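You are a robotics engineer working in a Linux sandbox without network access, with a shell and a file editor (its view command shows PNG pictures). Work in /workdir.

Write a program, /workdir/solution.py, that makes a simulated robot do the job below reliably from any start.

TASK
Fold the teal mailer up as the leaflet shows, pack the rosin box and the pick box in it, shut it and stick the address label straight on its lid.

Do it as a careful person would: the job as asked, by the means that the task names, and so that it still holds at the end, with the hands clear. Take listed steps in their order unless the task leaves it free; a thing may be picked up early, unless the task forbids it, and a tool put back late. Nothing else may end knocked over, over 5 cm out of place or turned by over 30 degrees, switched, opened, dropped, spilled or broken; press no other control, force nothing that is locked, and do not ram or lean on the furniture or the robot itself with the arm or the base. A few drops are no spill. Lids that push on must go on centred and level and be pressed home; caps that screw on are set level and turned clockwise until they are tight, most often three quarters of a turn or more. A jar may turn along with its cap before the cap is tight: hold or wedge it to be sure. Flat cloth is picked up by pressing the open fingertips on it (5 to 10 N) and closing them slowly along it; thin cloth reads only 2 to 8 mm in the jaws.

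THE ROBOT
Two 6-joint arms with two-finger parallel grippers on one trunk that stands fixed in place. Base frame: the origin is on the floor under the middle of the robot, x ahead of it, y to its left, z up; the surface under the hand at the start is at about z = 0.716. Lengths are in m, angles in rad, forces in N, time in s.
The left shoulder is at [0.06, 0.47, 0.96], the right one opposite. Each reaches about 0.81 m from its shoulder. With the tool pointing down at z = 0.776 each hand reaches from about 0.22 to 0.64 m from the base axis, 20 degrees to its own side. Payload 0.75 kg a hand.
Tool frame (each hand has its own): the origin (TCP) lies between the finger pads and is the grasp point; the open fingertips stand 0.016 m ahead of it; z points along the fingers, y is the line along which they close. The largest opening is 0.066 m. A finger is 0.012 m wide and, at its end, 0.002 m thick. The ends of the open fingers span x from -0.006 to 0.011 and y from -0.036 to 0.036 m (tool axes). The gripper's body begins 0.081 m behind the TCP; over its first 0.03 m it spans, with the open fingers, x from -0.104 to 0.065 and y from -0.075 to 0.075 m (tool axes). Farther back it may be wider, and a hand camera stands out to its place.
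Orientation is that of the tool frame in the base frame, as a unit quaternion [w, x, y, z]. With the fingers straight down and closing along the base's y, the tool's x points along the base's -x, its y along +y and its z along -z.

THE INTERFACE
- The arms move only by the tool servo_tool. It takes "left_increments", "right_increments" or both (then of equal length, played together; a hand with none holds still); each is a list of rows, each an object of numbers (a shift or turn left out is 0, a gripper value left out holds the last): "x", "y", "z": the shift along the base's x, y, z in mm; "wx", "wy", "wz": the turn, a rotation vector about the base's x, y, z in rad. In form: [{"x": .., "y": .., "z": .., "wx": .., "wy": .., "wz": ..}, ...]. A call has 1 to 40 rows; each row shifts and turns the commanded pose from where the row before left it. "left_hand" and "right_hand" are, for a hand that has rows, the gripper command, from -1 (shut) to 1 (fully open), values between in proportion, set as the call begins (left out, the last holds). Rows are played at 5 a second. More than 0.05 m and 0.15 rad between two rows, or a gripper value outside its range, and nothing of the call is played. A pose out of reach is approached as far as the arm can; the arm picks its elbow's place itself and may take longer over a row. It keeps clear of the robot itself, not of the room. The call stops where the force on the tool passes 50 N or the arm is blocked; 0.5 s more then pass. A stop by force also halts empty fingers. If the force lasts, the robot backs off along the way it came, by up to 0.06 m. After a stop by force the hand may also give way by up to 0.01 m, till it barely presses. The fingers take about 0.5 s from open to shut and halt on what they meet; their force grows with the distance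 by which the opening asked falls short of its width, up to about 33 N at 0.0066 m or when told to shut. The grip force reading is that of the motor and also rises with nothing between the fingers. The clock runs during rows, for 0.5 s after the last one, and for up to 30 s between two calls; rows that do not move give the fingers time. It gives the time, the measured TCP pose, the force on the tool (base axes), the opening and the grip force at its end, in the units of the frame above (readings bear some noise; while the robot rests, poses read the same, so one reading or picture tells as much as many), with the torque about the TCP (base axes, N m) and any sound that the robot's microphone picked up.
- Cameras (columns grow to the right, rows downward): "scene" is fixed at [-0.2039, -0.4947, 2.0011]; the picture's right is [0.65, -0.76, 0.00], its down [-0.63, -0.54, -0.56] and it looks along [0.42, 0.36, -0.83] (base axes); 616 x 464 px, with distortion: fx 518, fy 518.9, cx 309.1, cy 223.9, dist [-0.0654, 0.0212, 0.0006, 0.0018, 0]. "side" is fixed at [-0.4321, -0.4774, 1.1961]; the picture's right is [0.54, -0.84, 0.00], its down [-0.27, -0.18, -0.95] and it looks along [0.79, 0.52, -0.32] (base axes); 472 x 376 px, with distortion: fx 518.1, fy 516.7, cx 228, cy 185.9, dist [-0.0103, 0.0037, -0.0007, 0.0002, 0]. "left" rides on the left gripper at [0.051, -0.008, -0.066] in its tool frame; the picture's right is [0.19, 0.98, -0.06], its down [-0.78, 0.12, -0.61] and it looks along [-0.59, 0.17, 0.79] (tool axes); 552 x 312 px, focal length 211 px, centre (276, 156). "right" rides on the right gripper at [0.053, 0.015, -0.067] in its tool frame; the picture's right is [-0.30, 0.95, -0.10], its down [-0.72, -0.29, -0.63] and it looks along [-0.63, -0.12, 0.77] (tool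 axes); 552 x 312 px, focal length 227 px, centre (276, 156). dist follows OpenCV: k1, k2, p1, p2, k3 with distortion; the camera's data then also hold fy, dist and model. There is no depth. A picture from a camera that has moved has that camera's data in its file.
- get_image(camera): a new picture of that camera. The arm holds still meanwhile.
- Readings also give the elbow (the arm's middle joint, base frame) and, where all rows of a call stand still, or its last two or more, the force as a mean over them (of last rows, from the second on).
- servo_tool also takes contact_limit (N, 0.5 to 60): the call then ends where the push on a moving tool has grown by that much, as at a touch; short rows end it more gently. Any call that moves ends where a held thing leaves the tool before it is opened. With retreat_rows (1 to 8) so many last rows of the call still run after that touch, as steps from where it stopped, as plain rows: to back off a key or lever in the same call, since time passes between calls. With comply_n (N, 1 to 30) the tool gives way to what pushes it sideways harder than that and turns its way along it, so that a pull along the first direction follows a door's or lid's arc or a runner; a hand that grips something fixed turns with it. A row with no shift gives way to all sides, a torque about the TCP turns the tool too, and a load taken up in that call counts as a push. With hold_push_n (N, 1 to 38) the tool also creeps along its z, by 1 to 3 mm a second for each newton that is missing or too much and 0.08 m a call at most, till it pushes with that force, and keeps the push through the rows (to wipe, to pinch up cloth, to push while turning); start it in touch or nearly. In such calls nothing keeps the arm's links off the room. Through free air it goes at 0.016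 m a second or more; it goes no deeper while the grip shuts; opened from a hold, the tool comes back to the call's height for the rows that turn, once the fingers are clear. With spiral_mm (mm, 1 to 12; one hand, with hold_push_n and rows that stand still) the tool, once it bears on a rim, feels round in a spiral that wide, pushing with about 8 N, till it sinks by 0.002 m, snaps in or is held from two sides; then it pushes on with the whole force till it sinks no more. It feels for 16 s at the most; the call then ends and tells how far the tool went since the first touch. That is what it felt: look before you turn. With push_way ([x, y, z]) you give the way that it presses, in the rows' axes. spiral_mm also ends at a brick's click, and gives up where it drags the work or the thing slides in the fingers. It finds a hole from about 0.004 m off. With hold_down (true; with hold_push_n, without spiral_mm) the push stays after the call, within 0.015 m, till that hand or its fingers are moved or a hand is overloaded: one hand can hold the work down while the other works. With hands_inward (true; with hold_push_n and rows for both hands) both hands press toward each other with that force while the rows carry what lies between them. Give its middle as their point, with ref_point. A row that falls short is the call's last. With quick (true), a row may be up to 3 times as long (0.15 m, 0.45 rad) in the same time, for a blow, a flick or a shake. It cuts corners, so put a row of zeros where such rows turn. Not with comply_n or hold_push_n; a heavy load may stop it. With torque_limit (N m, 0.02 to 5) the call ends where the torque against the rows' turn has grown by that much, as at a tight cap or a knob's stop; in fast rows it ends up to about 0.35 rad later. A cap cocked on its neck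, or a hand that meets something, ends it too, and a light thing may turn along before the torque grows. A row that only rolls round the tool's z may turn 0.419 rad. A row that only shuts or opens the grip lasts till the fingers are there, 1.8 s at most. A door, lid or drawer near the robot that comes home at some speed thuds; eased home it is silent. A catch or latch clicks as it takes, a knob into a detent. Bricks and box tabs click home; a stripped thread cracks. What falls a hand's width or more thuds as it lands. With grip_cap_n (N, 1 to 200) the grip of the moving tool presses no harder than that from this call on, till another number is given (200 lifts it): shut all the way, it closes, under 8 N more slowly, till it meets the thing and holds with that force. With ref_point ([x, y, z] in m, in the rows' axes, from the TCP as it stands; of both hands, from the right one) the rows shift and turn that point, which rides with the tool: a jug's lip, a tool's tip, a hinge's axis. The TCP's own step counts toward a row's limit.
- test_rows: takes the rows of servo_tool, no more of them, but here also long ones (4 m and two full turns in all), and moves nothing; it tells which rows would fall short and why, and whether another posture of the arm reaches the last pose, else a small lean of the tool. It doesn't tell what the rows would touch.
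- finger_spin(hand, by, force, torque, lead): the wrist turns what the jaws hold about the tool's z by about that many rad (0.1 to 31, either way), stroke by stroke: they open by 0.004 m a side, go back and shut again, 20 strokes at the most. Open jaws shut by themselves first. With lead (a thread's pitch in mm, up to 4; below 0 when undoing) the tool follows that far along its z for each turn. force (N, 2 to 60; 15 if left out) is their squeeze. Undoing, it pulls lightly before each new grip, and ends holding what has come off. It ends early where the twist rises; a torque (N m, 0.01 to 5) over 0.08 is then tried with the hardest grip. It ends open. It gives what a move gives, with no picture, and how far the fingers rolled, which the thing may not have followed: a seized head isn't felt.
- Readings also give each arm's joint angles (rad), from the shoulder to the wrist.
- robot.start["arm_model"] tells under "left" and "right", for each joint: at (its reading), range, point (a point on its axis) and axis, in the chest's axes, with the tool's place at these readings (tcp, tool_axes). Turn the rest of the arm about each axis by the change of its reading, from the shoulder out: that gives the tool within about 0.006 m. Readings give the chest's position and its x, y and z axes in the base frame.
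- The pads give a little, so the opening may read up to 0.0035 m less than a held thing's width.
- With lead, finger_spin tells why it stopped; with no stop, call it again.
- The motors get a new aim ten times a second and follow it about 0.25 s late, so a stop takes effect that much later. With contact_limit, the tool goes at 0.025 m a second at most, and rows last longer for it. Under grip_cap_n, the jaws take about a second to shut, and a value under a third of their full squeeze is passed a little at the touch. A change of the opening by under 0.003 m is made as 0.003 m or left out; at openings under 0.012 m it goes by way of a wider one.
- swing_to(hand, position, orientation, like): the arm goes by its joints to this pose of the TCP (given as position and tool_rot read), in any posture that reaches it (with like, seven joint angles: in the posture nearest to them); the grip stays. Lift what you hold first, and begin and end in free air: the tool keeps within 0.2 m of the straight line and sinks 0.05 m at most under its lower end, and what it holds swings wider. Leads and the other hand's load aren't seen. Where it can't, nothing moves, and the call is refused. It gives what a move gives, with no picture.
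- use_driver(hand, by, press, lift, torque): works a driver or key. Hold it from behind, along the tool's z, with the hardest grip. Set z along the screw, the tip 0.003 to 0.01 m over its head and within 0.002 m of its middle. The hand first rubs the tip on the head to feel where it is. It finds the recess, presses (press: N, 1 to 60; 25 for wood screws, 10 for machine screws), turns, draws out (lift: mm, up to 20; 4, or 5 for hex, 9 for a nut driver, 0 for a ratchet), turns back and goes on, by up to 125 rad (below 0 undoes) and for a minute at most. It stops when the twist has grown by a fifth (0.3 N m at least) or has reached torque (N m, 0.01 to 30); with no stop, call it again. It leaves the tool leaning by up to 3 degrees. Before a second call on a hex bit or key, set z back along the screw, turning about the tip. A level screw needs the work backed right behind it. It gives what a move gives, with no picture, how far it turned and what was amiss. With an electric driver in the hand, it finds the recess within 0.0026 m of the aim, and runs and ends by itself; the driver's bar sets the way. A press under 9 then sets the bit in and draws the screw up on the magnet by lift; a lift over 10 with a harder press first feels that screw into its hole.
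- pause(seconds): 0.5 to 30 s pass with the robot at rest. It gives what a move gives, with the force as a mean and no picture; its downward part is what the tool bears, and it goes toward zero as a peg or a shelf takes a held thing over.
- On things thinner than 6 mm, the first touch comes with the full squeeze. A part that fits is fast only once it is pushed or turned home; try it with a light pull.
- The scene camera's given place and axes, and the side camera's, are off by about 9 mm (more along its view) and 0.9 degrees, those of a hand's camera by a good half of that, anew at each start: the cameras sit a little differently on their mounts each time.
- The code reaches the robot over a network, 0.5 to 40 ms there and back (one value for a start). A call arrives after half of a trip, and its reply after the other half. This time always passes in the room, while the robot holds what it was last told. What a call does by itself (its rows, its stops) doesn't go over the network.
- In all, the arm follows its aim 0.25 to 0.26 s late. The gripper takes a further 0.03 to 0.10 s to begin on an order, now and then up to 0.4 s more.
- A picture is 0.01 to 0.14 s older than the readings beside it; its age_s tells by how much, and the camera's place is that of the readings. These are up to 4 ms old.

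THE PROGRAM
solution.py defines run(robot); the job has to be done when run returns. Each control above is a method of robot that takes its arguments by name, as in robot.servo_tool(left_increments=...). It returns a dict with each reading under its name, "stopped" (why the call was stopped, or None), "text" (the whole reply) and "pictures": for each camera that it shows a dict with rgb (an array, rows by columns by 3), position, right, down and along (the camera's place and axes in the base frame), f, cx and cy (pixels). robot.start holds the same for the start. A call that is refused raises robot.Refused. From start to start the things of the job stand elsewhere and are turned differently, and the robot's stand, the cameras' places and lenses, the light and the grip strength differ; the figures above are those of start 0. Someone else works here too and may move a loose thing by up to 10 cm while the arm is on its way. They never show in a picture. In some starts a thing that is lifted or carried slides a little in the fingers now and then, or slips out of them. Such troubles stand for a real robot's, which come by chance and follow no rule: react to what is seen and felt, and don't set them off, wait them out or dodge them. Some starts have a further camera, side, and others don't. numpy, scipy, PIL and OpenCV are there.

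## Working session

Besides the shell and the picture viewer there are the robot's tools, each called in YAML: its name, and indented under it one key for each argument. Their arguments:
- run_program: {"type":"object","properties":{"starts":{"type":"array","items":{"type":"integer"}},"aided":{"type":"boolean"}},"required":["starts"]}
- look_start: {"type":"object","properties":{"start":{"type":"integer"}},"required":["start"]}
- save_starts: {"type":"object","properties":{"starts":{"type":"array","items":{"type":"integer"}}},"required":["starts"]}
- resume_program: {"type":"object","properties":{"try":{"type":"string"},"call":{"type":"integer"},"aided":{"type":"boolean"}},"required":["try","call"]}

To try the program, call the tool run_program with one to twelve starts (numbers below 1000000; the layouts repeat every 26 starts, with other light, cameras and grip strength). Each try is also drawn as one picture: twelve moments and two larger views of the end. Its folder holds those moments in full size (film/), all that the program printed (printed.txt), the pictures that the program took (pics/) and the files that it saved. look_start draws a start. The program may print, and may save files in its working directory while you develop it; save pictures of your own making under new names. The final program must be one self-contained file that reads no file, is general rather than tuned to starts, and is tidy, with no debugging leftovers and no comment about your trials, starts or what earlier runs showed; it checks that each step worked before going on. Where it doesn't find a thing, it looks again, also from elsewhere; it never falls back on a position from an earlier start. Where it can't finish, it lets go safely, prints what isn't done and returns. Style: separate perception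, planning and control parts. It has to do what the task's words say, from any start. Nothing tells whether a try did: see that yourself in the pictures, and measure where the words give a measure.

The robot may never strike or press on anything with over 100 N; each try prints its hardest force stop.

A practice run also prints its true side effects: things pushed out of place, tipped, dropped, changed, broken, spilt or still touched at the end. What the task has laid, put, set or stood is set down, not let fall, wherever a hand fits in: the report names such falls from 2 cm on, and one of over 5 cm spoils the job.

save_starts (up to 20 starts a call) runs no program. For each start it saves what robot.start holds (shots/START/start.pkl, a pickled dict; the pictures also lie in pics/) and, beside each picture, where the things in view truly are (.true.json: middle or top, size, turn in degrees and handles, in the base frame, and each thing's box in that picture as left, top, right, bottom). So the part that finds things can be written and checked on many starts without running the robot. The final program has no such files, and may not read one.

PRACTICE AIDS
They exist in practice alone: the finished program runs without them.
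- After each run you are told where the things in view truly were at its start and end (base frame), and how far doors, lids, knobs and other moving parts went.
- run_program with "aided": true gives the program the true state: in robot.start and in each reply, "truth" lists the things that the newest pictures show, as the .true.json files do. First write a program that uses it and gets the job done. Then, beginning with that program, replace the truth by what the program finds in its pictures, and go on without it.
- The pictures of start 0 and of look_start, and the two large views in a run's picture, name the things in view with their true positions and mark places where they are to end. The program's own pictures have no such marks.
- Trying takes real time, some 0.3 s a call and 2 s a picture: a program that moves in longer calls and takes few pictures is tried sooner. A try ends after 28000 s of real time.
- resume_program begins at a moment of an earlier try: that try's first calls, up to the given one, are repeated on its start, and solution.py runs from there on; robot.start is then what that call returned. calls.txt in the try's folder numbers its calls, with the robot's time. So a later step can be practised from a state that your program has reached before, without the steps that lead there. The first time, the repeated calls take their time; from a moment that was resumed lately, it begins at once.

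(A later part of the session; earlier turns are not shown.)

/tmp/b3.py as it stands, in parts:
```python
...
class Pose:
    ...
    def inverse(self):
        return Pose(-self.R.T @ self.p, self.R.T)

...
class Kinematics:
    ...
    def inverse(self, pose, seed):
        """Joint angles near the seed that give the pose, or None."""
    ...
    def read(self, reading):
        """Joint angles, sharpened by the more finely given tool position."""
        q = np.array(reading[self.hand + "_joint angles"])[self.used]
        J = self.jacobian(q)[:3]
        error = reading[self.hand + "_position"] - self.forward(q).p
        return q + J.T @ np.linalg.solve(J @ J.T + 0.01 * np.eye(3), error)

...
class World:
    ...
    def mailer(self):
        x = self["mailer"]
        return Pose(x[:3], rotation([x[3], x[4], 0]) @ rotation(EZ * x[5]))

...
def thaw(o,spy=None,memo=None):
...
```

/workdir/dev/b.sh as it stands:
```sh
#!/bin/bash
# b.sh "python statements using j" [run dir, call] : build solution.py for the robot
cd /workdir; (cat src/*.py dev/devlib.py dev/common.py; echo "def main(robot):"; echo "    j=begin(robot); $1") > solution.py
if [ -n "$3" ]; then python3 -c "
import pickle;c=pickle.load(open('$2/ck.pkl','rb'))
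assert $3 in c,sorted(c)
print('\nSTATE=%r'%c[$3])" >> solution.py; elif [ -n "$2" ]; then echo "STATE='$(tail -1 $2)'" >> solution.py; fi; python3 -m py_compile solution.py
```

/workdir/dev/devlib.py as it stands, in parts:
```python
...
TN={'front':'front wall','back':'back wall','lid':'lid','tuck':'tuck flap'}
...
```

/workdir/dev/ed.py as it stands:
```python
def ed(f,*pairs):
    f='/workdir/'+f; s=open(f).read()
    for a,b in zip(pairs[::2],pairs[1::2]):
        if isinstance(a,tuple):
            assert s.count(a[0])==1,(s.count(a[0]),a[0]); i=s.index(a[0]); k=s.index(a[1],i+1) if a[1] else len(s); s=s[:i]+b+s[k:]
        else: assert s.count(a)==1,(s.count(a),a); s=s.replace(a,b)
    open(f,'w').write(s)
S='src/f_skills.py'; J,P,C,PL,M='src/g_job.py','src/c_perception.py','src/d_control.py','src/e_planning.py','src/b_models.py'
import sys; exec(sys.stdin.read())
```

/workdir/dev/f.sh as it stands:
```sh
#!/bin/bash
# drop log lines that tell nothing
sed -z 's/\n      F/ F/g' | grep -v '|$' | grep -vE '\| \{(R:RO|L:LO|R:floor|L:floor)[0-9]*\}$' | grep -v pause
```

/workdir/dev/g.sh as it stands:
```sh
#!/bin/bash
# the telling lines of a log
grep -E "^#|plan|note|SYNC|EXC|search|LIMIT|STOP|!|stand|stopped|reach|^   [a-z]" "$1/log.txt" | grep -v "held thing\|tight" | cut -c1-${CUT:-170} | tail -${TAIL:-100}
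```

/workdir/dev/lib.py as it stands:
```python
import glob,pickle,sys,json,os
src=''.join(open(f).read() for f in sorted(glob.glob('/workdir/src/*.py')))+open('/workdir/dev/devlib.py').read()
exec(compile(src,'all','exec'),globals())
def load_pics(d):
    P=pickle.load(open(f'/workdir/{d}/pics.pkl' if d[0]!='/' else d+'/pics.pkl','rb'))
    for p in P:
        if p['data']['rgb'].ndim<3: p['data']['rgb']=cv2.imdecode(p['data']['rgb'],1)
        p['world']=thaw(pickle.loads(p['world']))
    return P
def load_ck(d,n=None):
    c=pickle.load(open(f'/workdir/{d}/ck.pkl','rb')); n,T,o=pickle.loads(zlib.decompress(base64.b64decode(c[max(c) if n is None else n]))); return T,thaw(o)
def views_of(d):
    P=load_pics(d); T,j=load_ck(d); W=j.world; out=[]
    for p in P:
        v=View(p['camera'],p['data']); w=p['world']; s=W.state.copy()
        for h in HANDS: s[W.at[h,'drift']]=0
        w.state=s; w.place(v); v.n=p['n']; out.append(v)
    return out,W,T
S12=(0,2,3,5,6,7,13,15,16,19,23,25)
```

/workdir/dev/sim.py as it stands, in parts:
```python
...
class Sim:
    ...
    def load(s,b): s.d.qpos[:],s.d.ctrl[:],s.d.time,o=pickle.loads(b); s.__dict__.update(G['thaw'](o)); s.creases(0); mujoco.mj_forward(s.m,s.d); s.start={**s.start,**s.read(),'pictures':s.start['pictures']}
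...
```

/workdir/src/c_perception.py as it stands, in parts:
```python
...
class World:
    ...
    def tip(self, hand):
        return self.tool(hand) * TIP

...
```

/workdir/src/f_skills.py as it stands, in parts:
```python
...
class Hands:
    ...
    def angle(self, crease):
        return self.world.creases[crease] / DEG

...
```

```bash
cd /workdir && python3 dev/ed.py <<'EOF'
ed(J,'''        spots, twists = [(135, 0), (135, 35), (190, 0), (190, 35)], (-90, -130, 150)
        if abs(self.angle("back")) < 3:
            spots, twists = spots + [(112, 85), (100, 165)], (90, 130, -90)
''','''        spots, twists = [(145, -18), (190, 0), (190, 35)], (-90, -130, 150)
        if abs(self.angle("back")) < 3:
            spots, twists = [(135, 0), (135, 35), (190, 0), (190, 35), (112, 85), (100, 165)], (90, 130, -90)
''','''twist=twist)]) 
''','''twist=twist)])
''')
EOF
dev/b.sh "j.work()"
```

```text
(no output)
```

run_program:
  starts: [9,3,6,13,2,20]
  aided: true

```text
start 9: the program ran to its end; ended at 370 s after 190 calls; force stops 0; side effects: none; picture: runs/058_start9/film.png
truly, at the start (base frame, m): teal mailer middle [0.273, -0.071, 0.731], turned -81.0 degrees; rosin box middle [0.26, 0.251, 0.741], turned -62.0 degrees; teal mailer inside top [0.277, -0.071, 0.733], turned -81.0 degrees; pick box middle [0.383, 0.3, 0.739], turned 56.0 degrees; address label middle [0.334, -0.361, 0.805], turned -89.0 degrees; teal mailer left inner wall middle [0.242, 0.12, 0.731], turned to 0.0 degrees (shut 90.0, open 0.0); teal mailer left back ear middle [0.338, 0.054, 0.731], turned to 0.0 degrees (shut 90.0, open 0.0); teal mailer left wall top middle [0.248, 0.086, 0.731], turned to 0.0 degrees (shut 90.0, open 0.0); teal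 mailer left outer wall middle [0.253, 0.052, 0.731], turned to -0.0 degrees (shut 90.0, open 0.0); teal mailer left lid wing middle [0.424, 0.059, 0.731], turned to 0.0 degrees (shut 90.0, open 0.0); teal mailer right outer wall middle [0.292, -0.195, 0.731], turned to -0.0 degrees (shut 90.0, open 0.0); teal mailer right back ear middle [0.374, -0.17, 0.731], turned to 0.0 degrees (shut 90.0, open 0.0); teal mailer right wall top middle [0.298, -0.229, 0.731], turned to 0.0 degrees (shut 90.0, open 0.0); teal mailer right inner wall middle [0.303, -0.263, 0.731], turned to 0.0 degrees (shut 90.0, open 0.0); teal mailer right front ear middle [0.208, -0.197, 0.731], turned to -0.0 degrees (shut 90.0, open 0.0); teal mailer back wall middle [0.357, -0.058, 0.731], turned to -0.0 degrees (shut 90.0, open 0.0)
truly, at the end (base frame, m): teal mailer middle [0.382, -0.003, 0.731], turned -89.0 degrees; rosin box middle [0.254, 0.313, 0.741], turned -63.0 degrees; teal mailer inside top [0.386, -0.003, 0.733], turned -89.0 degrees; pick box middle [0.38, 0.363, 0.739], turned 56.0 degrees; address label middle [0.334, -0.361, 0.805], turned -89.0 degrees; teal mailer left lid wing middle [0.44, 0.103, 0.847], turned to -1.3 degrees (shut 90.0, open 0.0); teal mailer right lid wing middle [0.442, -0.107, 0.847], turned to 1.5 degrees (shut 90.0, open 0.0); teal mailer left inner wall middle [0.379, 0.191, 0.732], turned to 0.0 degrees (shut 90.0, open 0.0); teal mailer right inner wall middle [0.385, -0.197, 0.732], turned to 0.3 degrees (shut 90.0, open 0.0); label feeder middle [0.374, -0.36, 0.767], turned -89.0 degrees; teal mailer left wall top middle [0.38, 0.157, 0.731], turned to 1.2 degrees (shut 90.0, open 0.0); teal mailer right wall top middle [0.384, -0.163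, 0.731], turned to 0.9 degrees (shut 90.0, open 0.0); teal mailer left outer wall middle [0.38, 0.122, 0.731], turned to -0.0 degrees (shut 90.0, open 0.0); teal mailer right outer wall middle [0.384, -0.128, 0.731], turned to 0.1 degrees (shut 90.0, open 0.0); teal mailer left front ear middle [0.296, 0.11, 0.732], turned to 1.3 degrees (shut 90.0, open 0.0); teal mailer left back ear middle [0.443, 0.111, 0.761], turned to -16.8 degrees (shut 90.0, open 0.0)
truly, parts that move: teal mailer left inner wall turns from 90 (shut) to 0 (open) degrees: 0 at the start, 0 to 0 on the way, 0 at the end; teal mailer left back ear turns from 90 (shut) to 0 (open) degrees: 0 at the start, -33.4 to 0.4 on the way, -16.8 at the end; teal mailer left wall top turns from 90 (shut) to 0 (open) degrees: 0 at the start, 0 to 1.5 on the way, 1.2 at the end; teal mailer left outer wall turns from 90 (shut) to 0 (open) degrees: -0 at the start, -0.1 to -0 on the way, -0 at the end; teal mailer left lid wing turns from 90 (shut) to 0 (open) degrees: 0 at the start, -1.3 to 0 on the way, -1.3 at the end; teal mailer right outer wall turns from 90 (shut) to 0 (open) degrees: -0 at the start, -0 to 0.1 on the way, 0.1 at the end; teal mailer right back ear turns from 90 (shut) to 0 (open) degrees: 0 at the start, -31 to 25.6 on the way, -15.3 at the end; teal mailer right wall top turns from 90 (shut) to 0 (open) degrees: 0 at the start, 0 to 1.3 on the way, 0.9 at the end

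start 3: the program ran to its end; ended at 622 s after 327 calls; force stops 0; side effects: kit picks is still touched; picture: runs/058_start3/film.png
truly, at the start (base frame, m): teal mailer middle [0.329, -0.173, 0.724], turned -88.0 degrees; rosin box middle [0.344, 0.181, 0.733], turned -124.0 degrees; teal mailer inside top [0.333, -0.173, 0.726], turned -88.0 degrees; pick box middle [0.439, 0.17, 0.732], turned 140.0 degrees; address label middle [0.272, -0.466, 0.798], turned -111.0 degrees; teal mailer right back ear middle [0.417, -0.284, 0.724], turned to 0.0 degrees (shut 90.0, open 0.0); teal mailer right outer wall middle [0.334, -0.298, 0.724], turned to -0.0 degrees (shut 90.0, open 0.0); teal mailer right wall top middle [0.335, -0.333, 0.724], turned to 0.0 degrees (shut 90.0, open 0.0); teal mailer right lid wing middle [0.502, -0.272, 0.724], turned to 0.0 degrees (shut 90.0, open 0.0); teal mailer left inner wall middle [0.322, 0.021, 0.724], turned to 0.0 degrees (shut 90.0, open 0.0); teal mailer right inner wall middle [0.336, -0.367, 0.724], turned to 0.0 degrees (shut 90.0, open 0.0); teal mailer back wall middle [0.415, -0.17, 0.724], turned to -0.0 degrees (shut 90.0, open 0.0); teal mailer left wall top middle [0.323, -0.014, 0.724], turned to 0.0 degrees (shut 90.0, open 0.0); teal mailer left outer wall middle [0.324, -0.049, 0.724], turned to -0.0 degrees (shut 90.0, open 0.0); teal mailer lid middle [0.498, -0.167, 0.724], turned to -0.0 degrees (shut 90.0, open 0.0); teal mailer right front ear middle [0.249, -0.29, 0.724], turned to -0.0 degrees (shut 90.0, open 0.0)
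truly, at the end (base frame, m): teal mailer middle [0.391, -0.036, 0.724], turned -90.0 degrees; rosin box middle [0.348, 0.333, 0.733], turned -124.0 degrees; teal mailer inside top [0.395, -0.036, 0.726], turned -90.0 degrees; pick box middle [0.389, 0.179, 0.771], turned -89.0 degrees; address label middle [0.272, -0.466, 0.798], turned -111.0 degrees; teal mailer left outer wall middle [0.39, 0.057, 0.756], turned to 89.6 degrees (shut 90.0, open 0.0); teal mailer left wall top middle [0.39, 0.054, 0.787], turned to 94.9 degrees (shut 90.0, open 0.0); teal mailer left inner wall middle [0.39, 0.051, 0.756], turned to 85.5 degrees (shut 90.0, open 0.0); teal mailer left back ear middle [0.421, 0.054, 0.754], turned to 89.5 degrees (shut 90.0, open 0.0); teal mailer left lid wing middle [0.444, 0.069, 0.84], turned to 1.3 degrees (shut 90.0, open 0.0); teal mailer right lid wing middle [0.446, -0.141, 0.84], turned to 1.0 degrees (shut 90.0, open 0.0); teal mailer right wall top middle [0.391, -0.126, 0.788], turned to 80.4 degrees (shut 90.0, open 0.0); teal mailer right outer wall middle [0.391, -0.13, 0.756], turned to 89.6 degrees (shut 90.0, open 0.0); teal mailer front wall middle [0.336, -0.036, 0.755], turned to 89.4 degrees (shut 90.0, open 0.0); teal mailer back wall middle [0.445, -0.036, 0.756], turned to 89.4 degrees (shut 90.0, open 0.0); teal mailer lid middle [0.445, -0.036, 0.84], turned to 0.6 degrees (shut 90.0, open 0.0)
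truly, parts that move: teal mailer right back ear turns from 90 (shut) to 0 (open) degrees: 0 at the start, -32.8 to 165.5 on the way, 89.6 at the end; teal mailer right outer wall turns from 90 (shut) to 0 (open) degrees: -0 at the start, -0.1 to 90.6 on the way, 89.6 at the end; teal mailer right wall top turns from 90 (shut) to 0 (open) degrees: 0 at the start, -0.1 to 99.1 on the way, 80.4 at the end; teal mailer right lid wing turns from 90 (shut) to 0 (open) degrees: 0 at the start, -1.4 to 1.6 on the way, 1 at the end; teal mailer left inner wall turns from 90 (shut) to 0 (open) degrees: 0 at the start, -0.1 to 117.5 on the way, 85.5 at the end; teal mailer right inner wall turns from 90 (shut) to 0 (open) degrees: 0 at the start, -0.1 to 116.4 on the way, 98.9 at the end; teal mailer back wall turns from 90 (shut) to 0 (open) degrees: -0 at the start, -0 to 149.9 on the way, 89.4 at the end; teal mailer left wall top turns from 90 (shut) to 0 (open) degrees: 0 at the start, -0.4 to 97.8 on the way, 94.9 at the end

start 6: the program ran to its end; ended at 406 s after 205 calls; force stops 1, the hardest at 58 N; side effects: kit mailer right side is still touched; picture: runs/058_start6/film.png
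truly, at the start (base frame, m): teal mailer middle [0.29, -0.133, 0.719], turned -85.0 degrees; rosin box middle [0.231, 0.133, 0.729], turned -71.0 degrees; teal mailer inside top [0.294, -0.132, 0.721], turned -85.0 degrees; pick box middle [0.398, 0.095, 0.728], turned -173.0 degrees; address label middle [0.273, -0.479, 0.793], turned -59.0 degrees; label feeder middle [0.308, -0.459, 0.755], turned -59.0 degrees; teal mailer right inner wall middle [0.307, -0.326, 0.719], turned to 0.0 degrees (shut 90.0, open 0.0); teal mailer left back ear middle [0.364, -0.012, 0.719], turned to 0.0 degrees (shut 90.0, open 0.0); teal mailer left inner wall middle [0.273, 0.061, 0.719], turned to 0.0 degrees (shut 90.0, open 0.0); teal mailer left wall top middle [0.276, 0.027, 0.719], turned to 0.0 degrees (shut 90.0, open 0.0); teal mailer left outer wall middle [0.279, -0.008, 0.719], turned to -0.0 degrees (shut 90.0, open 0.0); teal mailer right wall top middle [0.304, -0.292, 0.719], turned to 0.0 degrees (shut 90.0, open 0.0); teal mailer right back ear middle [0.384, -0.238, 0.719], turned to 0.0 degrees (shut 90.0, open 0.0); teal mailer left lid wing middle [0.45, -0.013, 0.719], turned to 0.0 degrees (shut 90.0, open 0.0); teal mailer right lid wing middle [0.468, -0.222, 0.719], turned to 0.0 degrees (shut 90.0, open 0.0); teal mailer right outer wall middle [0.301, -0.257, 0.719], turned to -0.0 degrees (shut 90.0, open 0.0)
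truly, at the end (base frame, m): teal mailer middle [0.376, -0.119, 0.719], turned -88.0 degrees; rosin box middle [0.322, 0.408, 0.729], turned -32.0 degrees; teal mailer inside top [0.38, -0.119, 0.721], turned -88.0 degrees; pick box middle [0.289, 0.335, 0.728], turned -173.0 degrees; address label middle [0.273, -0.479, 0.793], turned -59.0 degrees; teal mailer right wall top middle [0.381, -0.279, 0.719], turned to 1.2 degrees (shut 90.0, open 0.0); teal mailer right outer wall middle [0.38, -0.244, 0.719], turned to -0.0 degrees (shut 90.0, open 0.0); teal mailer right inner wall middle [0.383, -0.313, 0.72], turned to -0.0 degrees (shut 90.0, open 0.0); teal mailer right front ear middle [0.315, -0.233, 0.749], turned to -25.3 degrees (shut 90.0, open 0.0); teal mailer right back ear middle [0.446, -0.23, 0.747], turned to -14.9 degrees (shut 90.0, open 0.0); teal mailer right lid wing middle [0.455, -0.222, 0.833], turned to 1.4 degrees (shut 90.0, open 0.0); teal mailer front wall middle [0.322, -0.121, 0.75], turned to 89.1 degrees (shut 90.0, open 0.0); teal mailer back wall middle [0.436, -0.117, 0.75], turned to 78.7 degrees (shut 90.0, open 0.0); teal mailer left inner wall middle [0.369, 0.075, 0.72], turned to 0.0 degrees (shut 90.0, open 0.0); teal mailer left front ear middle [0.308, -0.01, 0.749], turned to -25.3 degrees (shut 90.0, open 0.0); teal mailer left lid wing middle [0.449, -0.012, 0.832], turned to -1.5 degrees (shut 90.0, open 0.0)
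truly, parts that move: teal mailer right inner wall turns from 90 (shut) to 0 (open) degrees: 0 at the start, 0 to 0 on the way, -0 at the end; teal mailer left back ear turns from 90 (shut) to 0 (open) degrees: 0 at the start, -33 to 19.3 on the way, -14.9 at the end; teal mailer left inner wall turns from 90 (shut) to 0 (open) degrees: 0 at the start, 0 to 0 on the way, 0 at the end; teal mailer left wall top turns from 90 (shut) to 0 (open) degrees: 0 at the start, 0 to 1.7 on the way, 1 at the end; teal mailer left outer wall turns from 90 (shut) to 0 (open) degrees: -0 at the start, -0.1 to 0.1 on the way, -0 at the end; teal mailer right wall top turns from 90 (shut) to 0 (open) degrees: 0 at the start, 0 to 1.3 on the way, 1.2 at the end; teal mailer right back ear turns from 90 (shut) to 0 (open) degrees: 0 at the start, -30.5 to 0 on the way, -14.9 at the end; teal mailer left lid wing turns from 90 (shut) to 0 (open) degrees: 0 at the start, -1.5 to 0.3 on the way, -1.5 at the end

start 13: the program ran to its end; ended at 905 s after 461 calls; force stops 1, the hardest at 52 N; side effects: none; picture: runs/058_start13/film.png
truly, at the start (base frame, m): teal mailer middle [0.331, 0.014, 0.727], turned -101.0 degrees; rosin box middle [0.228, 0.272, 0.736], turned -67.0 degrees; teal mailer inside top [0.335, 0.013, 0.729], turned -101.0 degrees; pick box middle [0.398, 0.339, 0.735], turned 32.0 degrees; address label middle [0.462, -0.254, 0.801], turned -101.0 degrees; teal mailer right outer wall middle [0.308, -0.109, 0.727], turned to -0.0 degrees (shut 90.0, open 0.0); teal mailer right wall top middle [0.301, -0.143, 0.727], turned to 0.0 degrees (shut 90.0, open 0.0); teal mailer right back ear middle [0.393, -0.113, 0.727], turned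 to 0.0 degrees (shut 90.0, open 0.0); teal mailer right inner wall middle [0.295, -0.177, 0.727], turned to 0.0 degrees (shut 90.0, open 0.0); teal mailer right front ear middle [0.227, -0.082, 0.727], turned to -0.0 degrees (shut 90.0, open 0.0); teal mailer back wall middle [0.415, -0.002, 0.727], turned to -0.0 degrees (shut 90.0, open 0.0); teal mailer right lid wing middle [0.478, -0.12, 0.727], turned to 0.0 degrees (shut 90.0, open 0.0); teal mailer front wall middle [0.247, 0.03, 0.727], turned to 0.0 degrees (shut 90.0, open 0.0); teal mailer lid middle [0.497, -0.017, 0.727], turned to -0.0 degrees (shut 90.0, open 0.0); label feeder middle [0.502, -0.262, 0.763], turned -101.0 degrees; teal mailer left inner wall middle [0.366, 0.205, 0.727], turned to 0.0 degrees (shut 90.0, open 0.0)
truly, at the end (base frame, m): teal mailer middle [0.6, 0.225, 0.727], turned -52.0 degrees; rosin box middle [0.546, 0.242, 0.739], turned 128.0 degrees; teal mailer inside top [0.603, 0.227, 0.729], turned -52.0 degrees; pick box middle [0.599, 0.206, 0.738], turned -52.0 degrees; address label middle [0.462, -0.254, 0.801], turned -101.0 degrees; teal mailer left lid wing middle [0.554, 0.323, 0.833], turned to 1.5 degrees (shut 90.0, open 0.0); teal mailer left wall top middle [0.545, 0.296, 0.79], turned to 88.7 degrees (shut 90.0, open 0.0); teal mailer left front ear middle [0.521, 0.277, 0.757], turned to 89.5 degrees (shut 90.0, open 0.0); teal mailer left outer wall middle [0.542, 0.299, 0.759], turned to 89.6 degrees (shut 90.0, open 0.0); label feeder middle [0.502, -0.262, 0.763], turned -101.0 degrees; teal mailer left inner wall middle [0.547, 0.293, 0.759], turned to 90.7 degrees (shut 90.0, open 0.0); teal mailer tuck flap middle [0.578, 0.208, 0.892], turned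 to 21.9 degrees (shut 90.0, open 0.0); teal mailer front wall middle [0.557, 0.192, 0.758], turned to 89.5 degrees (shut 90.0, open 0.0); teal mailer lid middle [0.62, 0.24, 0.834], turned to 34.4 degrees (shut 90.0, open 0.0); mailer leaflet middle [0.55, 0.562, 0.858], turned -75.0 degrees; teal mailer right front ear middle [0.631, 0.135, 0.757], turned to 89.5 degrees (shut 90.0, open 0.0)
truly, parts that move: teal mailer right outer wall turns from 90 (shut) to 0 (open) degrees: -0 at the start, -0.1 to 90.4 on the way, 89.6 at the end; teal mailer right wall top turns from 90 (shut) to 0 (open) degrees: 0 at the start, -0.1 to 96.7 on the way, 87.1 at the end; teal mailer right back ear turns from 90 (shut) to 0 (open) degrees: 0 at the start, -34.7 to 166 on the way, 89.5 at the end; teal mailer right inner wall turns from 90 (shut) to 0 (open) degrees: 0 at the start, -0.1 to 119.5 on the way, 92.2 at the end; teal mailer right front ear turns from 90 (shut) to 0 (open) degrees: -0 at the start, -17.5 to 164.2 on the way, 89.5 at the end; teal mailer back wall turns from 90 (shut) to 0 (open) degrees: -0 at the start, -0 to 149.7 on the way, 89.8 at the end; teal mailer right lid wing turns from 90 (shut) to 0 (open) degrees: 0 at the start, -1.4 to 1 on the way, -1.1 at the end; teal mailer front wall turns from 90 (shut) to 0 (open) degrees: 0 at the start, 0 to 144.6 on the way, 89.5 at the end

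start 2: the program ran to its end; ended at 296 s after 166 calls; force stops 0; side effects: none; picture: runs/058_start2/film.png
truly, at the start (base frame, m): teal mailer middle [0.346, -0.091, 0.73], turned -128.0 degrees; rosin box middle [0.319, 0.278, 0.74], turned -120.0 degrees; teal mailer inside top [0.349, -0.094, 0.732], turned -128.0 degrees; pick box middle [0.414, 0.218, 0.738], turned -131.0 degrees; address label middle [0.234, -0.382, 0.804], turned -88.0 degrees; teal mailer right back ear middle [0.342, -0.233, 0.73], turned to 0.0 degrees (shut 90.0, open 0.0); teal mailer right lid wing middle [0.415, -0.278, 0.73], turned to 0.0 degrees (shut 90.0, open 0.0); teal mailer right outer wall middle [0.269, -0.19, 0.73], turned to -0.0 degrees (shut 90.0, open 0.0); teal mailer back wall middle [0.413, -0.144, 0.73], turned to -0.0 degrees (shut 90.0, open 0.0); teal mailer right wall top middle [0.248, -0.217, 0.73], turned to 0.0 degrees (shut 90.0, open 0.0); label feeder middle [0.274, -0.38, 0.766], turned -88.0 degrees; teal mailer lid middle [0.48, -0.195, 0.73], turned to -0.0 degrees (shut 90.0, open 0.0); teal mailer right inner wall middle [0.227, -0.244, 0.73], turned to 0.0 degrees (shut 90.0, open 0.0); teal mailer left front ear middle [0.35, 0.05, 0.73], turned to -0.0 degrees (shut 90.0, open 0.0); teal mailer front wall middle [0.279, -0.039, 0.73], turned to 0.0 degrees (shut 90.0, open 0.0); teal mailer right front ear middle [0.21, -0.129, 0.73], turned to -0.0 degrees (shut 90.0, open 0.0)
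truly, at the end (base frame, m): teal mailer middle [0.355, -0.057, 0.73], turned -90.0 degrees; rosin box middle [0.269, 0.343, 0.74], turned -121.0 degrees; teal mailer inside top [0.359, -0.057, 0.732], turned -90.0 degrees; pick box middle [0.413, 0.359, 0.738], turned -131.0 degrees; address label middle [0.234, -0.382, 0.804], turned -88.0 degrees; label feeder middle [0.274, -0.38, 0.766], turned -88.0 degrees; teal mailer right inner wall middle [0.355, -0.251, 0.73], turned to -0.0 degrees (shut 90.0, open 0.0); teal mailer left inner wall middle [0.355, 0.137, 0.73], turned to 0.0 degrees (shut 90.0, open 0.0); teal mailer right wall top middle [0.355, -0.217, 0.73], turned to 0.1 degrees (shut 90.0, open 0.0); teal mailer left wall top middle [0.355, 0.103, 0.73], turned to 0.1 degrees (shut 90.0, open 0.0); teal mailer left outer wall middle [0.355, 0.068, 0.73], turned to 0.0 degrees (shut 90.0, open 0.0); teal mailer right outer wall middle [0.355, -0.182, 0.73], turned to 0.0 degrees (shut 90.0, open 0.0); teal mailer left front ear middle [0.271, 0.057, 0.73], turned to 0.0 degrees (shut 90.0, open 0.0); teal mailer right front ear middle [0.271, -0.171, 0.73], turned to 0.0 degrees (shut 90.0, open 0.0); teal mailer left back ear middle [0.439, 0.057, 0.73], turned to 0.7 degrees (shut 90.0, open 0.0); teal mailer right back ear middle [0.439, -0.171, 0.73], turned to 0.0 degrees (shut 90.0, open 0.0)
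truly, parts that move: teal mailer right back ear turns from 90 (shut) to 0 (open) degrees: 0 at the start, 0 to 0 on the way, 0 at the end; teal mailer right lid wing turns from 90 (shut) to 0 (open) degrees: 0 at the start, 0 to 0 on the way, 0 at the end; teal mailer right outer wall turns from 90 (shut) to 0 (open) degrees: -0 at the start, -0 to -0 on the way, 0 at the end; teal mailer back wall turns from 90 (shut) to 0 (open) degrees: -0 at the start, -0 to 0.4 on the way, -0 at the end; teal mailer right wall top turns from 90 (shut) to 0 (open) degrees: 0 at the start, 0 to 0.1 on the way, 0.1 at the end; teal mailer lid turns from 90 (shut) to 0 (open) degrees: -0 at the start, -0.6 to -0 on the way, -0.3 at the end; teal mailer right inner wall turns from 90 (shut) to 0 (open) degrees: 0 at the start, 0 to 0 on the way, -0 at the end; teal mailer left front ear turns from 90 (shut) to 0 (open) degrees: -0 at the start, -0 to -0 on the way, 0 at the end

start 20: the program ran to its end; ended at 1007 s after 510 calls; force stops 0; side effects: none; picture: runs/058_start20/film.png
truly, at the start (base frame, m): teal mailer middle [0.281, -0.003, 0.715], turned -93.0 degrees; rosin box middle [0.225, 0.305, 0.725], turned -90.0 degrees; teal mailer inside top [0.285, -0.003, 0.716], turned -93.0 degrees; pick box middle [0.394, 0.264, 0.723], turned 140.0 degrees; address label middle [0.252, -0.345, 0.788], turned -70.0 degrees; teal mailer left inner wall middle [0.29, 0.191, 0.715], turned to 0.0 degrees (shut 90.0, open 0.0); teal mailer left wall top middle [0.289, 0.157, 0.715], turned to 0.0 degrees (shut 90.0, open 0.0); teal mailer left back ear middle [0.371, 0.107, 0.715], turned to 0.0 degrees (shut 90.0, open 0.0); teal mailer left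 outer wall middle [0.287, 0.122, 0.715], turned to -0.0 degrees (shut 90.0, open 0.0); teal mailer left lid wing middle [0.456, 0.095, 0.715], turned to 0.0 degrees (shut 90.0, open 0.0); teal mailer right back ear middle [0.36, -0.12, 0.715], turned to 0.0 degrees (shut 90.0, open 0.0); teal mailer right outer wall middle [0.276, -0.127, 0.715], turned to -0.0 degrees (shut 90.0, open 0.0); teal mailer right wall top middle [0.274, -0.162, 0.715], turned to 0.0 degrees (shut 90.0, open 0.0); teal mailer back wall middle [0.367, -0.007, 0.715], turned to -0.0 degrees (shut 90.0, open 0.0); teal mailer right lid wing middle [0.446, -0.116, 0.715], turned to 0.0 degrees (shut 90.0, open 0.0); teal mailer left front ear middle [0.203, 0.115, 0.715], turned to -0.0 degrees (shut 90.0, open 0.0)
truly, at the end (base frame, m): address label middle [0.381, 0.009, 0.777], turned -82.0 degrees; teal mailer right wall top middle [0.394, -0.065, 0.778], turned to 93.3 degrees (shut 90.0, open 0.0); teal mailer left wall top middle [0.369, 0.113, 0.778], turned to 91.9 degrees (shut 90.0, open 0.0); label feeder middle [0.29, -0.332, 0.751], turned -70.0 degrees; teal mailer right outer wall middle [0.395, -0.069, 0.746], turned to 89.6 degrees (shut 90.0, open 0.0); teal mailer left outer wall middle [0.369, 0.116, 0.746], turned to 89.6 degrees (shut 90.0, open 0.0); teal mailer right inner wall middle [0.394, -0.062, 0.746], turned to 86.1 degrees (shut 90.0, open 0.0); teal mailer right lid wing middle [0.394, -0.056, 0.752], turned to 92.8 degrees (shut 90.0, open 0.0); teal mailer left inner wall middle [0.37, 0.109, 0.747], turned to 87.4 degrees (shut 90.0, open 0.0); teal mailer left lid wing middle [0.372, 0.104, 0.752], turned to 93.6 degrees (shut 90.0, open 0.0); teal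 mailer lid middle [0.382, 0.024, 0.775], turned to 91.4 degrees (shut 90.0, open 0.0); teal mailer front wall middle [0.328, 0.016, 0.746], turned to 89.3 degrees (shut 90.0, open 0.0); teal mailer tuck flap middle [0.331, 0.017, 0.745], turned to 88.2 degrees (shut 90.0, open 0.0); teal mailer back wall middle [0.435, 0.031, 0.746], turned to 91.1 degrees (shut 90.0, open 0.0); mailer leaflet middle [0.588, 0.434, 0.846], turned -100.0 degrees
truly, parts that move: teal mailer left inner wall turns from 90 (shut) to 0 (open) degrees: 0 at the start, -0.1 to 117.1 on the way, 87.4 at the end; teal mailer left wall top turns from 90 (shut) to 0 (open) degrees: 0 at the start, -0.2 to 95.3 on the way, 91.9 at the end; teal mailer left back ear turns from 90 (shut) to 0 (open) degrees: 0 at the start, -34 to 167.9 on the way, 89.5 at the end; teal mailer left outer wall turns from 90 (shut) to 0 (open) degrees: -0 at the start, -0.1 to 90.4 on the way, 89.6 at the end; teal mailer left lid wing turns from 90 (shut) to 0 (open) degrees: 0 at the start, -1.5 to 167 on the way, 93.6 at the end; teal mailer right back ear turns from 90 (shut) to 0 (open) degrees: 0 at the start, -31.4 to 164.6 on the way, 89.5 at the end; teal mailer right outer wall turns from 90 (shut) to 0 (open) degrees: -0 at the start, -0.1 to 90.4 on the way, 89.6 at the end; teal mailer right wall top turns from 90 (shut) to 0 (open) degrees: 0 at the start, -0.1 to 98.3 on the way, 93.3 at the end
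```

```bash
cd /workdir; for d in $(ls -d runs/* | tail -6); do echo "== $d"; dev/g.sh $d | grep -v "note\|look_around" | tail -14; done
```

```text
== runs/058_start13
# 332 pack pick box
# 336 take_box pick box
# 349 put_box left 379,17/-91
# 356 pack rosin box
# 360 take_box rosin box
# 398 put_box left 380,75/-91
# 405 take_box pick box
415 L 42,34,89 e19,38,84 w22.1 | front=90 lid=-8 tuck=-20 M378,40,728/-91/tilt1 R373,75,740/89/t1 P372,18,739/-91/t1 stopped in row 3 (left hand): the force on the tool p
418 L 39,32,248 e194,76,38 | left hand out of reach, approached as far as the arm can: row 1 (row 1: the arm is stretched; short by 0.036 m and 0.07 rad)
# 444 put_box left 526,152/128
# 447 fold_tuck left
  SYNC lid 2->32 tuck -2->-75
EXC Trouble('a hand cannot reach where it has to go') work>fold>g>fold_tuck>finish>unhold>go>_move>move
   self.go(hand, place, place.moved(z=5), place.moved(z=15), self.above(place))
== runs/058_start2
  plan L355,-60/-90 R R385,20/-82 L R L R L R L L
# 55 take_box rosin box
# 89 put_box left 270,344/59
# 92 take_box pick box
# 101 put_box left 414,360/-131
# 104 drag 355,-60/-90
  plan L355,-60/-90 R R385,20/-82 L R L R L R L L
# 115 drag 355,-60/-90
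  plan L355,-60/-90 R R385,20/-82 L R L R L R L L
# 126 drag 355,-60/-90
  plan L R R385,20/-82 L R L R L R L L
# 137 raise_back_wall left
EXC Trouble('the back crease is at 0 degrees') work>fold>g>raise_back_wall>finish>check
   raise Trouble(complaint)
== runs/058_start20
# 368 take_box rosin box
# 381 put_box left 381,62/-90
  plan R R L355,20/-90 R
# 388 fold_tuck right
  plan R L385,20/-82 L
# 407 fold_wing right
  plan L385,20/-82 L
# 426 shift left 385,20/-82
# 437 fold_wing left
  SYNC LW 102->94
# 456 shut_lid left
# 475 stick_label
# 475 take_label
# 503 press_label left
== runs/058_start3
# 79 drag 385,-20/-90
# 90 raise_back_wall left
# 118 fold_back_wall right
# 135 fold_front_wall left
# 165 fold_ears left
# 191 fold_ears right
# 217 fold_side left
# 242 lock_side left
# 262 fold_side right
# 290 lock_side right
# 310 pack pick box
# 314 take_box pick box
EXC Trouble('a hand cannot reach where it has to go') work>g>pack>reach>_move>move
   self.arms.reach({hand: self.poses(hand, [BOX_GRIP.moved(x=150, z=78)]) + [seat * BOX_GRIP.moved(z=76).pose(hand)]}, 2 * MM, carrying=True)
== runs/058_start6
# 133 fold_back_wall right
  plan R370,-120/-90 L R370,0/-90 L R R R L355,0/-82 L
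# 150 drag 370,-120/-90
  SYNC back 89->73
  plan R370,-120/-90 L R370,0/-90 L R R R L355,0/-82 L
# 161 drag 370,-120/-90
  plan R L R370,0/-90 L R R R L355,0/-82 L
# 172 fold_front_wall right
  search 0.83
  plan L R370,0/-90 L R R R L355,0/-82 L
# 202 fold_ears left
204 R 146,-1,7 e0,-1,4 | RT=1 M376,-119,719/-88 stopped in row 5 (right hand): the force on the tool passed its limit at 58 N (the readings are from after the stop); the 
EXC Trouble('a move was cut short') work>fold>g>fold_ears>hold>go>_move>move
   self.go(hand, place, place.but(press=20), speed=0.04)
== runs/058_start9
# 55 take_box rosin box
# 64 put_box left 254,312/117
# 67 take_box pick box
# 76 put_box left 382,360/56
# 79 drag 389,-35/-89
# 90 drag 385,0/-90
  plan R R385,0/-90 R L R L R R R L R
# 101 raise_back_wall right
  plan R385,0/-90 R L R L R R R L R
# 132 drag 385,0/-90
# 143 fold_back_wall right
# 160 fold_front_wall right
EXC Trouble('the front crease is at 0 degrees') work>fold>g>fold_front_wall>finish>check
   raise Trouble(complaint)
```

```bash
cd /workdir; tail -42 runs/058_start20/log.txt | dev/f.sh | cut -c1-170; cat runs/058_start20/printed.txt | head
```

```text
467 L -11,-30,82 e-1,2,0 w54.6 | lid=70 tuck=104
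468 L -12,-34,64 e-2,1,-1 | front=89 lid=90 tuck=89 M382,24,715/-82 R376,57,728/99 P385,0,726/-82
469 L -12,-34,64 e-2,1,-2 F6,4,18 | lid=91 tuck=88
  see le 163 0.86 err 1,0/0.1 tuck+7
  see ri 139 0.76 err 1,1/0.1 tuck+7
# 475 stick_label
# 475 take_label
  note feeder 0.91 256,-344/-70 err 4,1,2/-0
484 R 372,-214,76 e-1,0,2 w0.0 | A252,-344,793/-70
485 R 368,-195,165 | A274,-345,869/-74/t39
  see le 162 0.88 err 1,1/0.2 lid+4 tuck+7
490 R 32,-32,113 | A394,4,819/-85/t31
491 R 37,-39,69 | A387,1,783/-84/t8
  see le 89 0.5 err 2,0/0.1 lid+7 tuck+6
493 R 31,-41,69 | tuck=89 A384,9,783/-82/t7
  see le 84 0.49 err 2,0/0.1 lid+10 tuck+6
495 R 29,-44,70 e-2,1,2 | lid=90 A381,10,784/-83/t8
  see le 86 0.48 err 2,0/0.1 lid+13 tuck+6
497 L 5,8,77 w40.0 | A381,10,784/-82/t8
498 L 5,8,66 | lid=91 A381,10,783/-83/t13
499 R 32,-45,66 w5.0 | A381,9,781/-83/t11
501 R 112,-62,116 | A381,9,780/-83/t10
502 R 229,-40,149 w65.7 | tuck=88 A381,9,780/-82/t9
503 L 4,10,75 e-1,2,1 | A381,8,777/-82/t2
# 503 press_label left
505 L 20,1,70 e-24,17,0 | A381,8,777/-82/t3
506 L 31,18,65 e-13,34,-5 | lid=92 A381,9,777/-82/t3
507 L 44,-15,73 e0,1,3 | lid=91 A381,9,777/-82/t2
  see le 100 0.55 err 1,0/0.2 lid+15 tuck+7
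```

View /workdir/runs/058_start20/film.png

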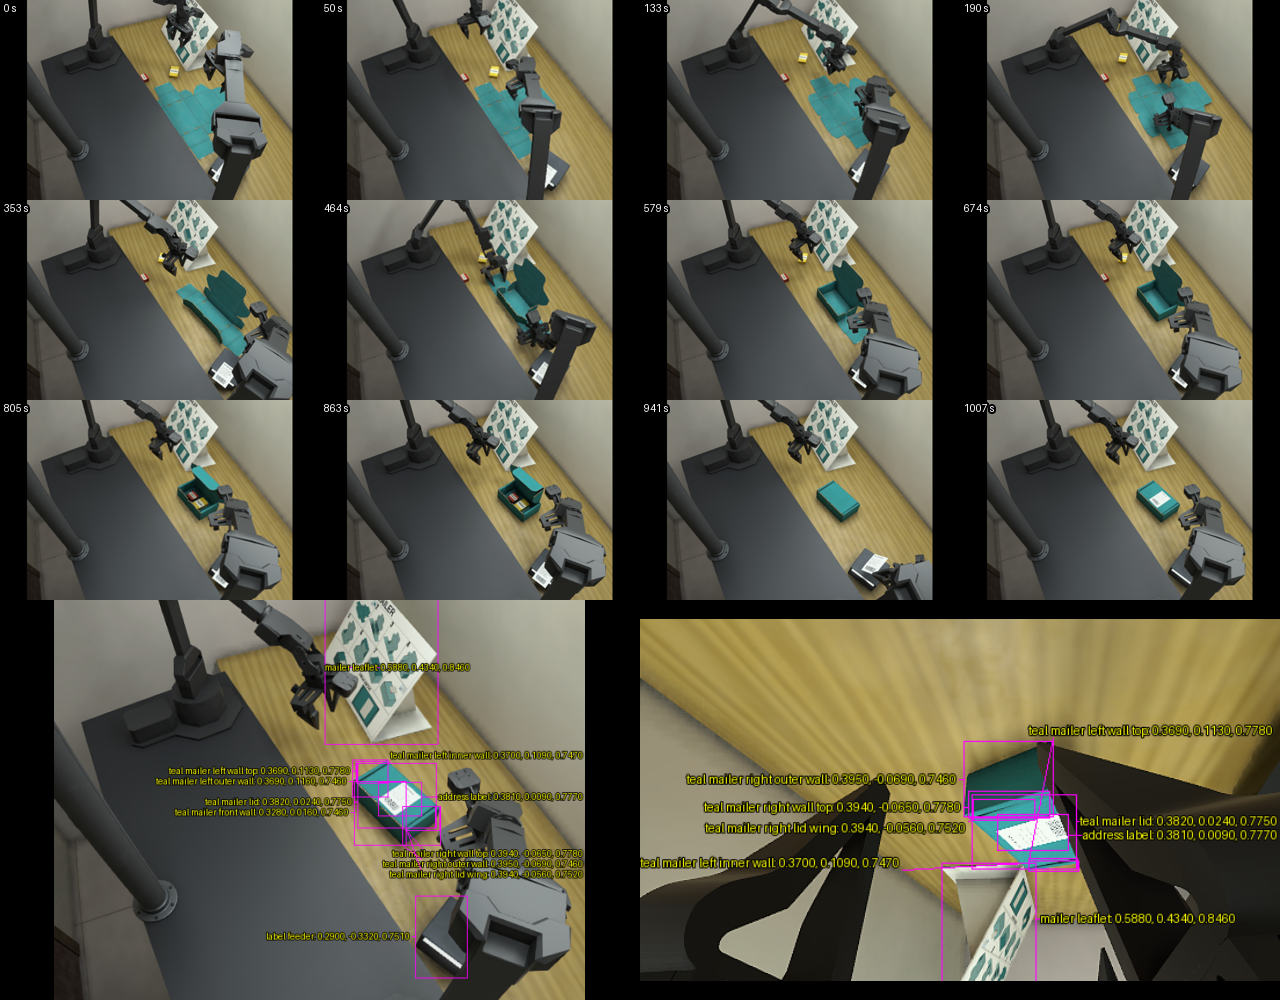

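```bash
cd /workdir && cat > dev/l.sh <<'EOF'
#!/bin/bash
# l.sh dir first last : log lines of these calls
D=$1; [ -d "$D" ] || D=/workdir/runs/$1
awk -v a=$2 -v b=$3 '{ if ($1 ~ /^[0-9]+$/) n=$1; else if ($1=="#") n=$2; if (n>=a && n<=b) print }' $D/log.txt | grep -v "pause \[''\]\|pause \[\]" | sed 's/(the readings are from.*//' | cut -c1-${CUT:-170}
EOF
chmod +x dev/l.sh; dev/l.sh 058_start9 160 182; echo; dev/l.sh 058_start2 137 160; echo; dev/l.sh 058_start20 90 104 | tail -12
```

```text
# 160 fold_front_wall right
161 R 101,-83,30 e2,1,-1 |
  see ri 165 0.91 err 1,1/-0.1
165 R 100,-84,6 |
166 R 99,-85,2 F-6,4,18 |
167 R 101,-86,1 e2,-2,2 | M380,-5,731/-89
168 R 103,-87,0 e4,-3,0 F3,-3,18 |
169 R 103,-87,0 e4,-2,0 F1,-1,17 w64.5 |
170 R 103,-71,7 e4,7,-6 w28.6 | front=1 back=88 lid=1 M378,-6,731/-89
171 R 98,-81,75 e-1,-2,1 w65.6 | back=87 M381,-3,731/-89
172 R -3,-87,61 e2,0,-1 |
173 L -146,0,13 w59.9 |
174 L -146,0,6 e0,0,3 F-7,-6,42 |
  see ri 81 0.79 err 2,1/-0.5
178 R -5,-88,5 | M382,-3,731/-89
179 R -6,-37,54 e-1,4,4 |
180 R 0,12,18 e5,-1,-7 w43.5 |
182 R 99,-58,108 e-1,1,2 |

# 137 raise_back_wall left
138 L -106,84,32 |
  see le 58 0.75 err 1,1/0.4
142 L -105,84,7 |
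143 L -106,84,1 F1,0,20 |
   tight left j5 1.23 slack 0.06
   tight left j5 1.23 slack 0.06
144 L -106,84,0 F-7,-8,17 w64.8 |
145 L -107,84,-1 |
146 L -106,83,-1 w62.7 |
147 L -110,70,9 e-4,-7,-4 w43.5 | M357,-58,730/-91
148 L -107,78,73 w66.0 | M355,-57,730/-90
149 L -107,91,43 w54.0 |
150 R 40,-17,13 w60.0 |
151 R 41,-16,5 e1,-1,2 F7,-6,42 |
  see le 130 0.89 err 1,1/0.4
155 L -107,92,6 |
156 L -107,92,4 |
157 L -102,24,45 e3,-6,0 | LBE=1
159 L -175,32,123 |
160 L -228,-40,151 w66.0 |

# 93 raise_back_wall left
94 L -106,83,30 e0,-1,-1 |
  see le 186 0.91 err 3,1/-0.2
98 L -106,85,7 |
99 L -106,85,2 F3,3,24 |
100 L -106,86,0 F-8,-13,21 w64.2 | M383,-1,715/-98
101 L -106,85,1 w65.1 |
102 L -106,85,1 w61.7 | M384,-1,715/-99
103 L -111,76,13 e-5,-1,0 w59.8 | back=22 LBE=11 M379,3,715/-97
104 L -107,79,74 w65.7 | back=3 lid=-1 M377,3,717/-97/tilt2
```

```bash
cd /workdir && cat > dev/tpinch.py <<'EOF'
exec(open('/workdir/dev/lib.py').read())
import re
def allck(d):
    c=pickle.load(open(f'{d}/ck.pkl','rb')); return lambda n: (lambda r:(r[1],thaw(r[2])))(pickle.loads(zlib.decompress(base64.b64decode(c[n])))) if n in c else None, sorted(c)
for d in sys.argv[1:]:
    get,ns=allck(d); L=open(d+'/log.txt').read()
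    for n,name,h in re.findall(r'# (\d+) (raise_back_wall|fold_front_wall|fold_side) (\w+)',L):
        n=int(n); out=f'{d[-7:]:7s} {name[-9:]} {h[0]}'
        for k in range(n+6,n+11):
            r=get(k)
            if not r: continue
            T,j=r; w=j.world; t=w.mailer.inverse()*w.tip(h); o=w.opening[h]/2; P=t([[0,-o,0],[0,o,0]])*1e3
            P=P[np.argsort(np.abs(P[:,0 if 'side' in name else 1]))]; F=j.arms.reading[h+'_contact_force']
            out+=f' | {P[0,2]:4.1f} {P[1,2]:4.1f} F{F[2]:3.0f}'+(f' w{2e3*o:.1f} f{j.arms.reading[h+"_finger_force"]:.0f}' if k>n+8 else '')
        c={'back_wall':'back','ront_wall':'front','fold_side':h+' inner'}[name[-9:]]
        print(out, f"{T['teal mailer '+TN[c]]['now']:.0f}>{get(k+1)[0]['teal mailer '+TN[c]]['now']:.0f}")
EOF
python3 dev/tpinch.py runs/058_*
```

```text
start13 back_wall r |  1.2  1.3 F 22 |  2.6 -1.6 F 19 |  0.4 -2.0 F  9 |  0.4 -1.9 F  7 w60.7 f8 |  1.5 23.1 F 11 w59.1 f8 22>3
start13 ront_wall l |  2.3  2.5 F 19 |  3.2 -1.2 F 11 |  2.2 -0.5 F 20 |  2.1 -0.5 F 19 w60.7 f9 |  2.7 24.5 F 27 w59.7 f6 24>6
start13 fold_side l |  2.5  2.6 F 19 |  3.8 -0.4 F 11 |  2.2 -0.3 F 18 |  2.2 -0.3 F 19 w61.7 f6 |  2.9 25.7 F 28 w60.7 f7 25>6
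start13 fold_side r |  1.3  1.3 F 16 |  2.6 -1.4 F 10 |  1.4 -0.5 F 19 |  1.3 -0.6 F 18 w62.0 f8 |  1.8 24.7 F 24 w61.1 f10 23>6
_start2 back_wall l |  1.1  1.2 F 20 |  1.9 -2.0 F 17 |  0.6 -2.1 F 10 |  0.7 -1.9 F 11 w62.7 f8 |  1.3 17.0 F 10 w43.5 f0 0>0
start20 back_wall l |  1.7  2.1 F 24 |  2.5 -1.6 F 21 |  1.9 -0.9 F  7 |  1.8 -0.8 F  9 w61.7 f7 |  2.1 24.0 F 10 w59.8 f7 22>3
start20 ront_wall r |  1.4  1.6 F 21 |  2.9 -1.6 F 10 |  1.3 -1.6 F 17 |  1.4 -1.2 F 18 w61.4 f8 |  1.7 24.5 F 27 w60.5 f7 25>6
start20 fold_side l |  4.4  4.7 F  1 |  5.5  5.8 F -3 |  1.2  1.3 F 18 |  3.5 -1.0 F 12 w65.7 f0 |  1.0 -0.8 F 18 w66.0 f0 0>0
start20 fold_side r |  1.8  1.8 F 20 |  3.8 -0.5 F 11 |  1.9 -0.0 F 19 |  1.9  0.1 F 17 w61.1 f7 |  2.4 25.0 F 29 w60.1 f8 24>5
_start3 back_wall l |  2.0  2.5 F 23 |  2.3 -1.6 F 19 |  1.6 -1.5 F 10 |  1.5 -1.3 F  8 w61.2 f7 |  2.1 24.1 F  9 w59.7 f7 23>3
_start3 ront_wall l |  1.4  1.7 F 22 |  2.5 -1.5 F 10 |  1.4 -1.2 F 20 |  1.3 -1.1 F 20 w61.2 f7 |  1.8 24.5 F 28 w60.0 f7 25>6
_start3 fold_side l |  1.2  1.5 F 18 |  2.8 -1.3 F 10 |  1.1 -0.6 F 20 |  1.3 -0.3 F 18 w60.0 f7 |  1.8 24.8 F 28 w59.3 f7 24>6
_start3 fold_side r |  5.2  5.3 F -2 |  7.8  7.7 F -3 |  6.5  6.5 F  1 |  1.2  1.2 F 18 w66.1 f0 |  3.0 -1.4 F 10 w65.4 f0 0>0
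_start6 back_wall l |  4.4  4.3 F -2 |  7.7  7.8 F -2 |  1.5  1.7 F 24 |  2.3 -1.9 F 20 w65.3 f0 |  1.6 -1.5 F  8 w65.8 f0 -0>0
_start6 ront_wall r |  2.0  2.2 F 18 |  3.2 -1.0 F 12 |  2.0 -0.8 F 17 |  2.1 -0.4 F 15 w60.3 f8 |  2.1 24.4 F 31 w59.4 f9 24>6
_start9 back_wall r |  7.1  7.5 F  2 |  5.7  5.5 F  1 |  2.5  3.0 F 22 |  2.9 -0.8 F 19 w65.1 f0 |  2.1 -0.4 F  8 w65.9 f0 0>0
_start9 ront_wall r |  2.0  2.0 F 18 |  2.8 -1.6 F  8 |  1.3 -1.7 F 18 |  1.3 -1.7 F 17 w64.5 f5 |  2.2 12.6 F 11 w28.6 f2 1>1
```

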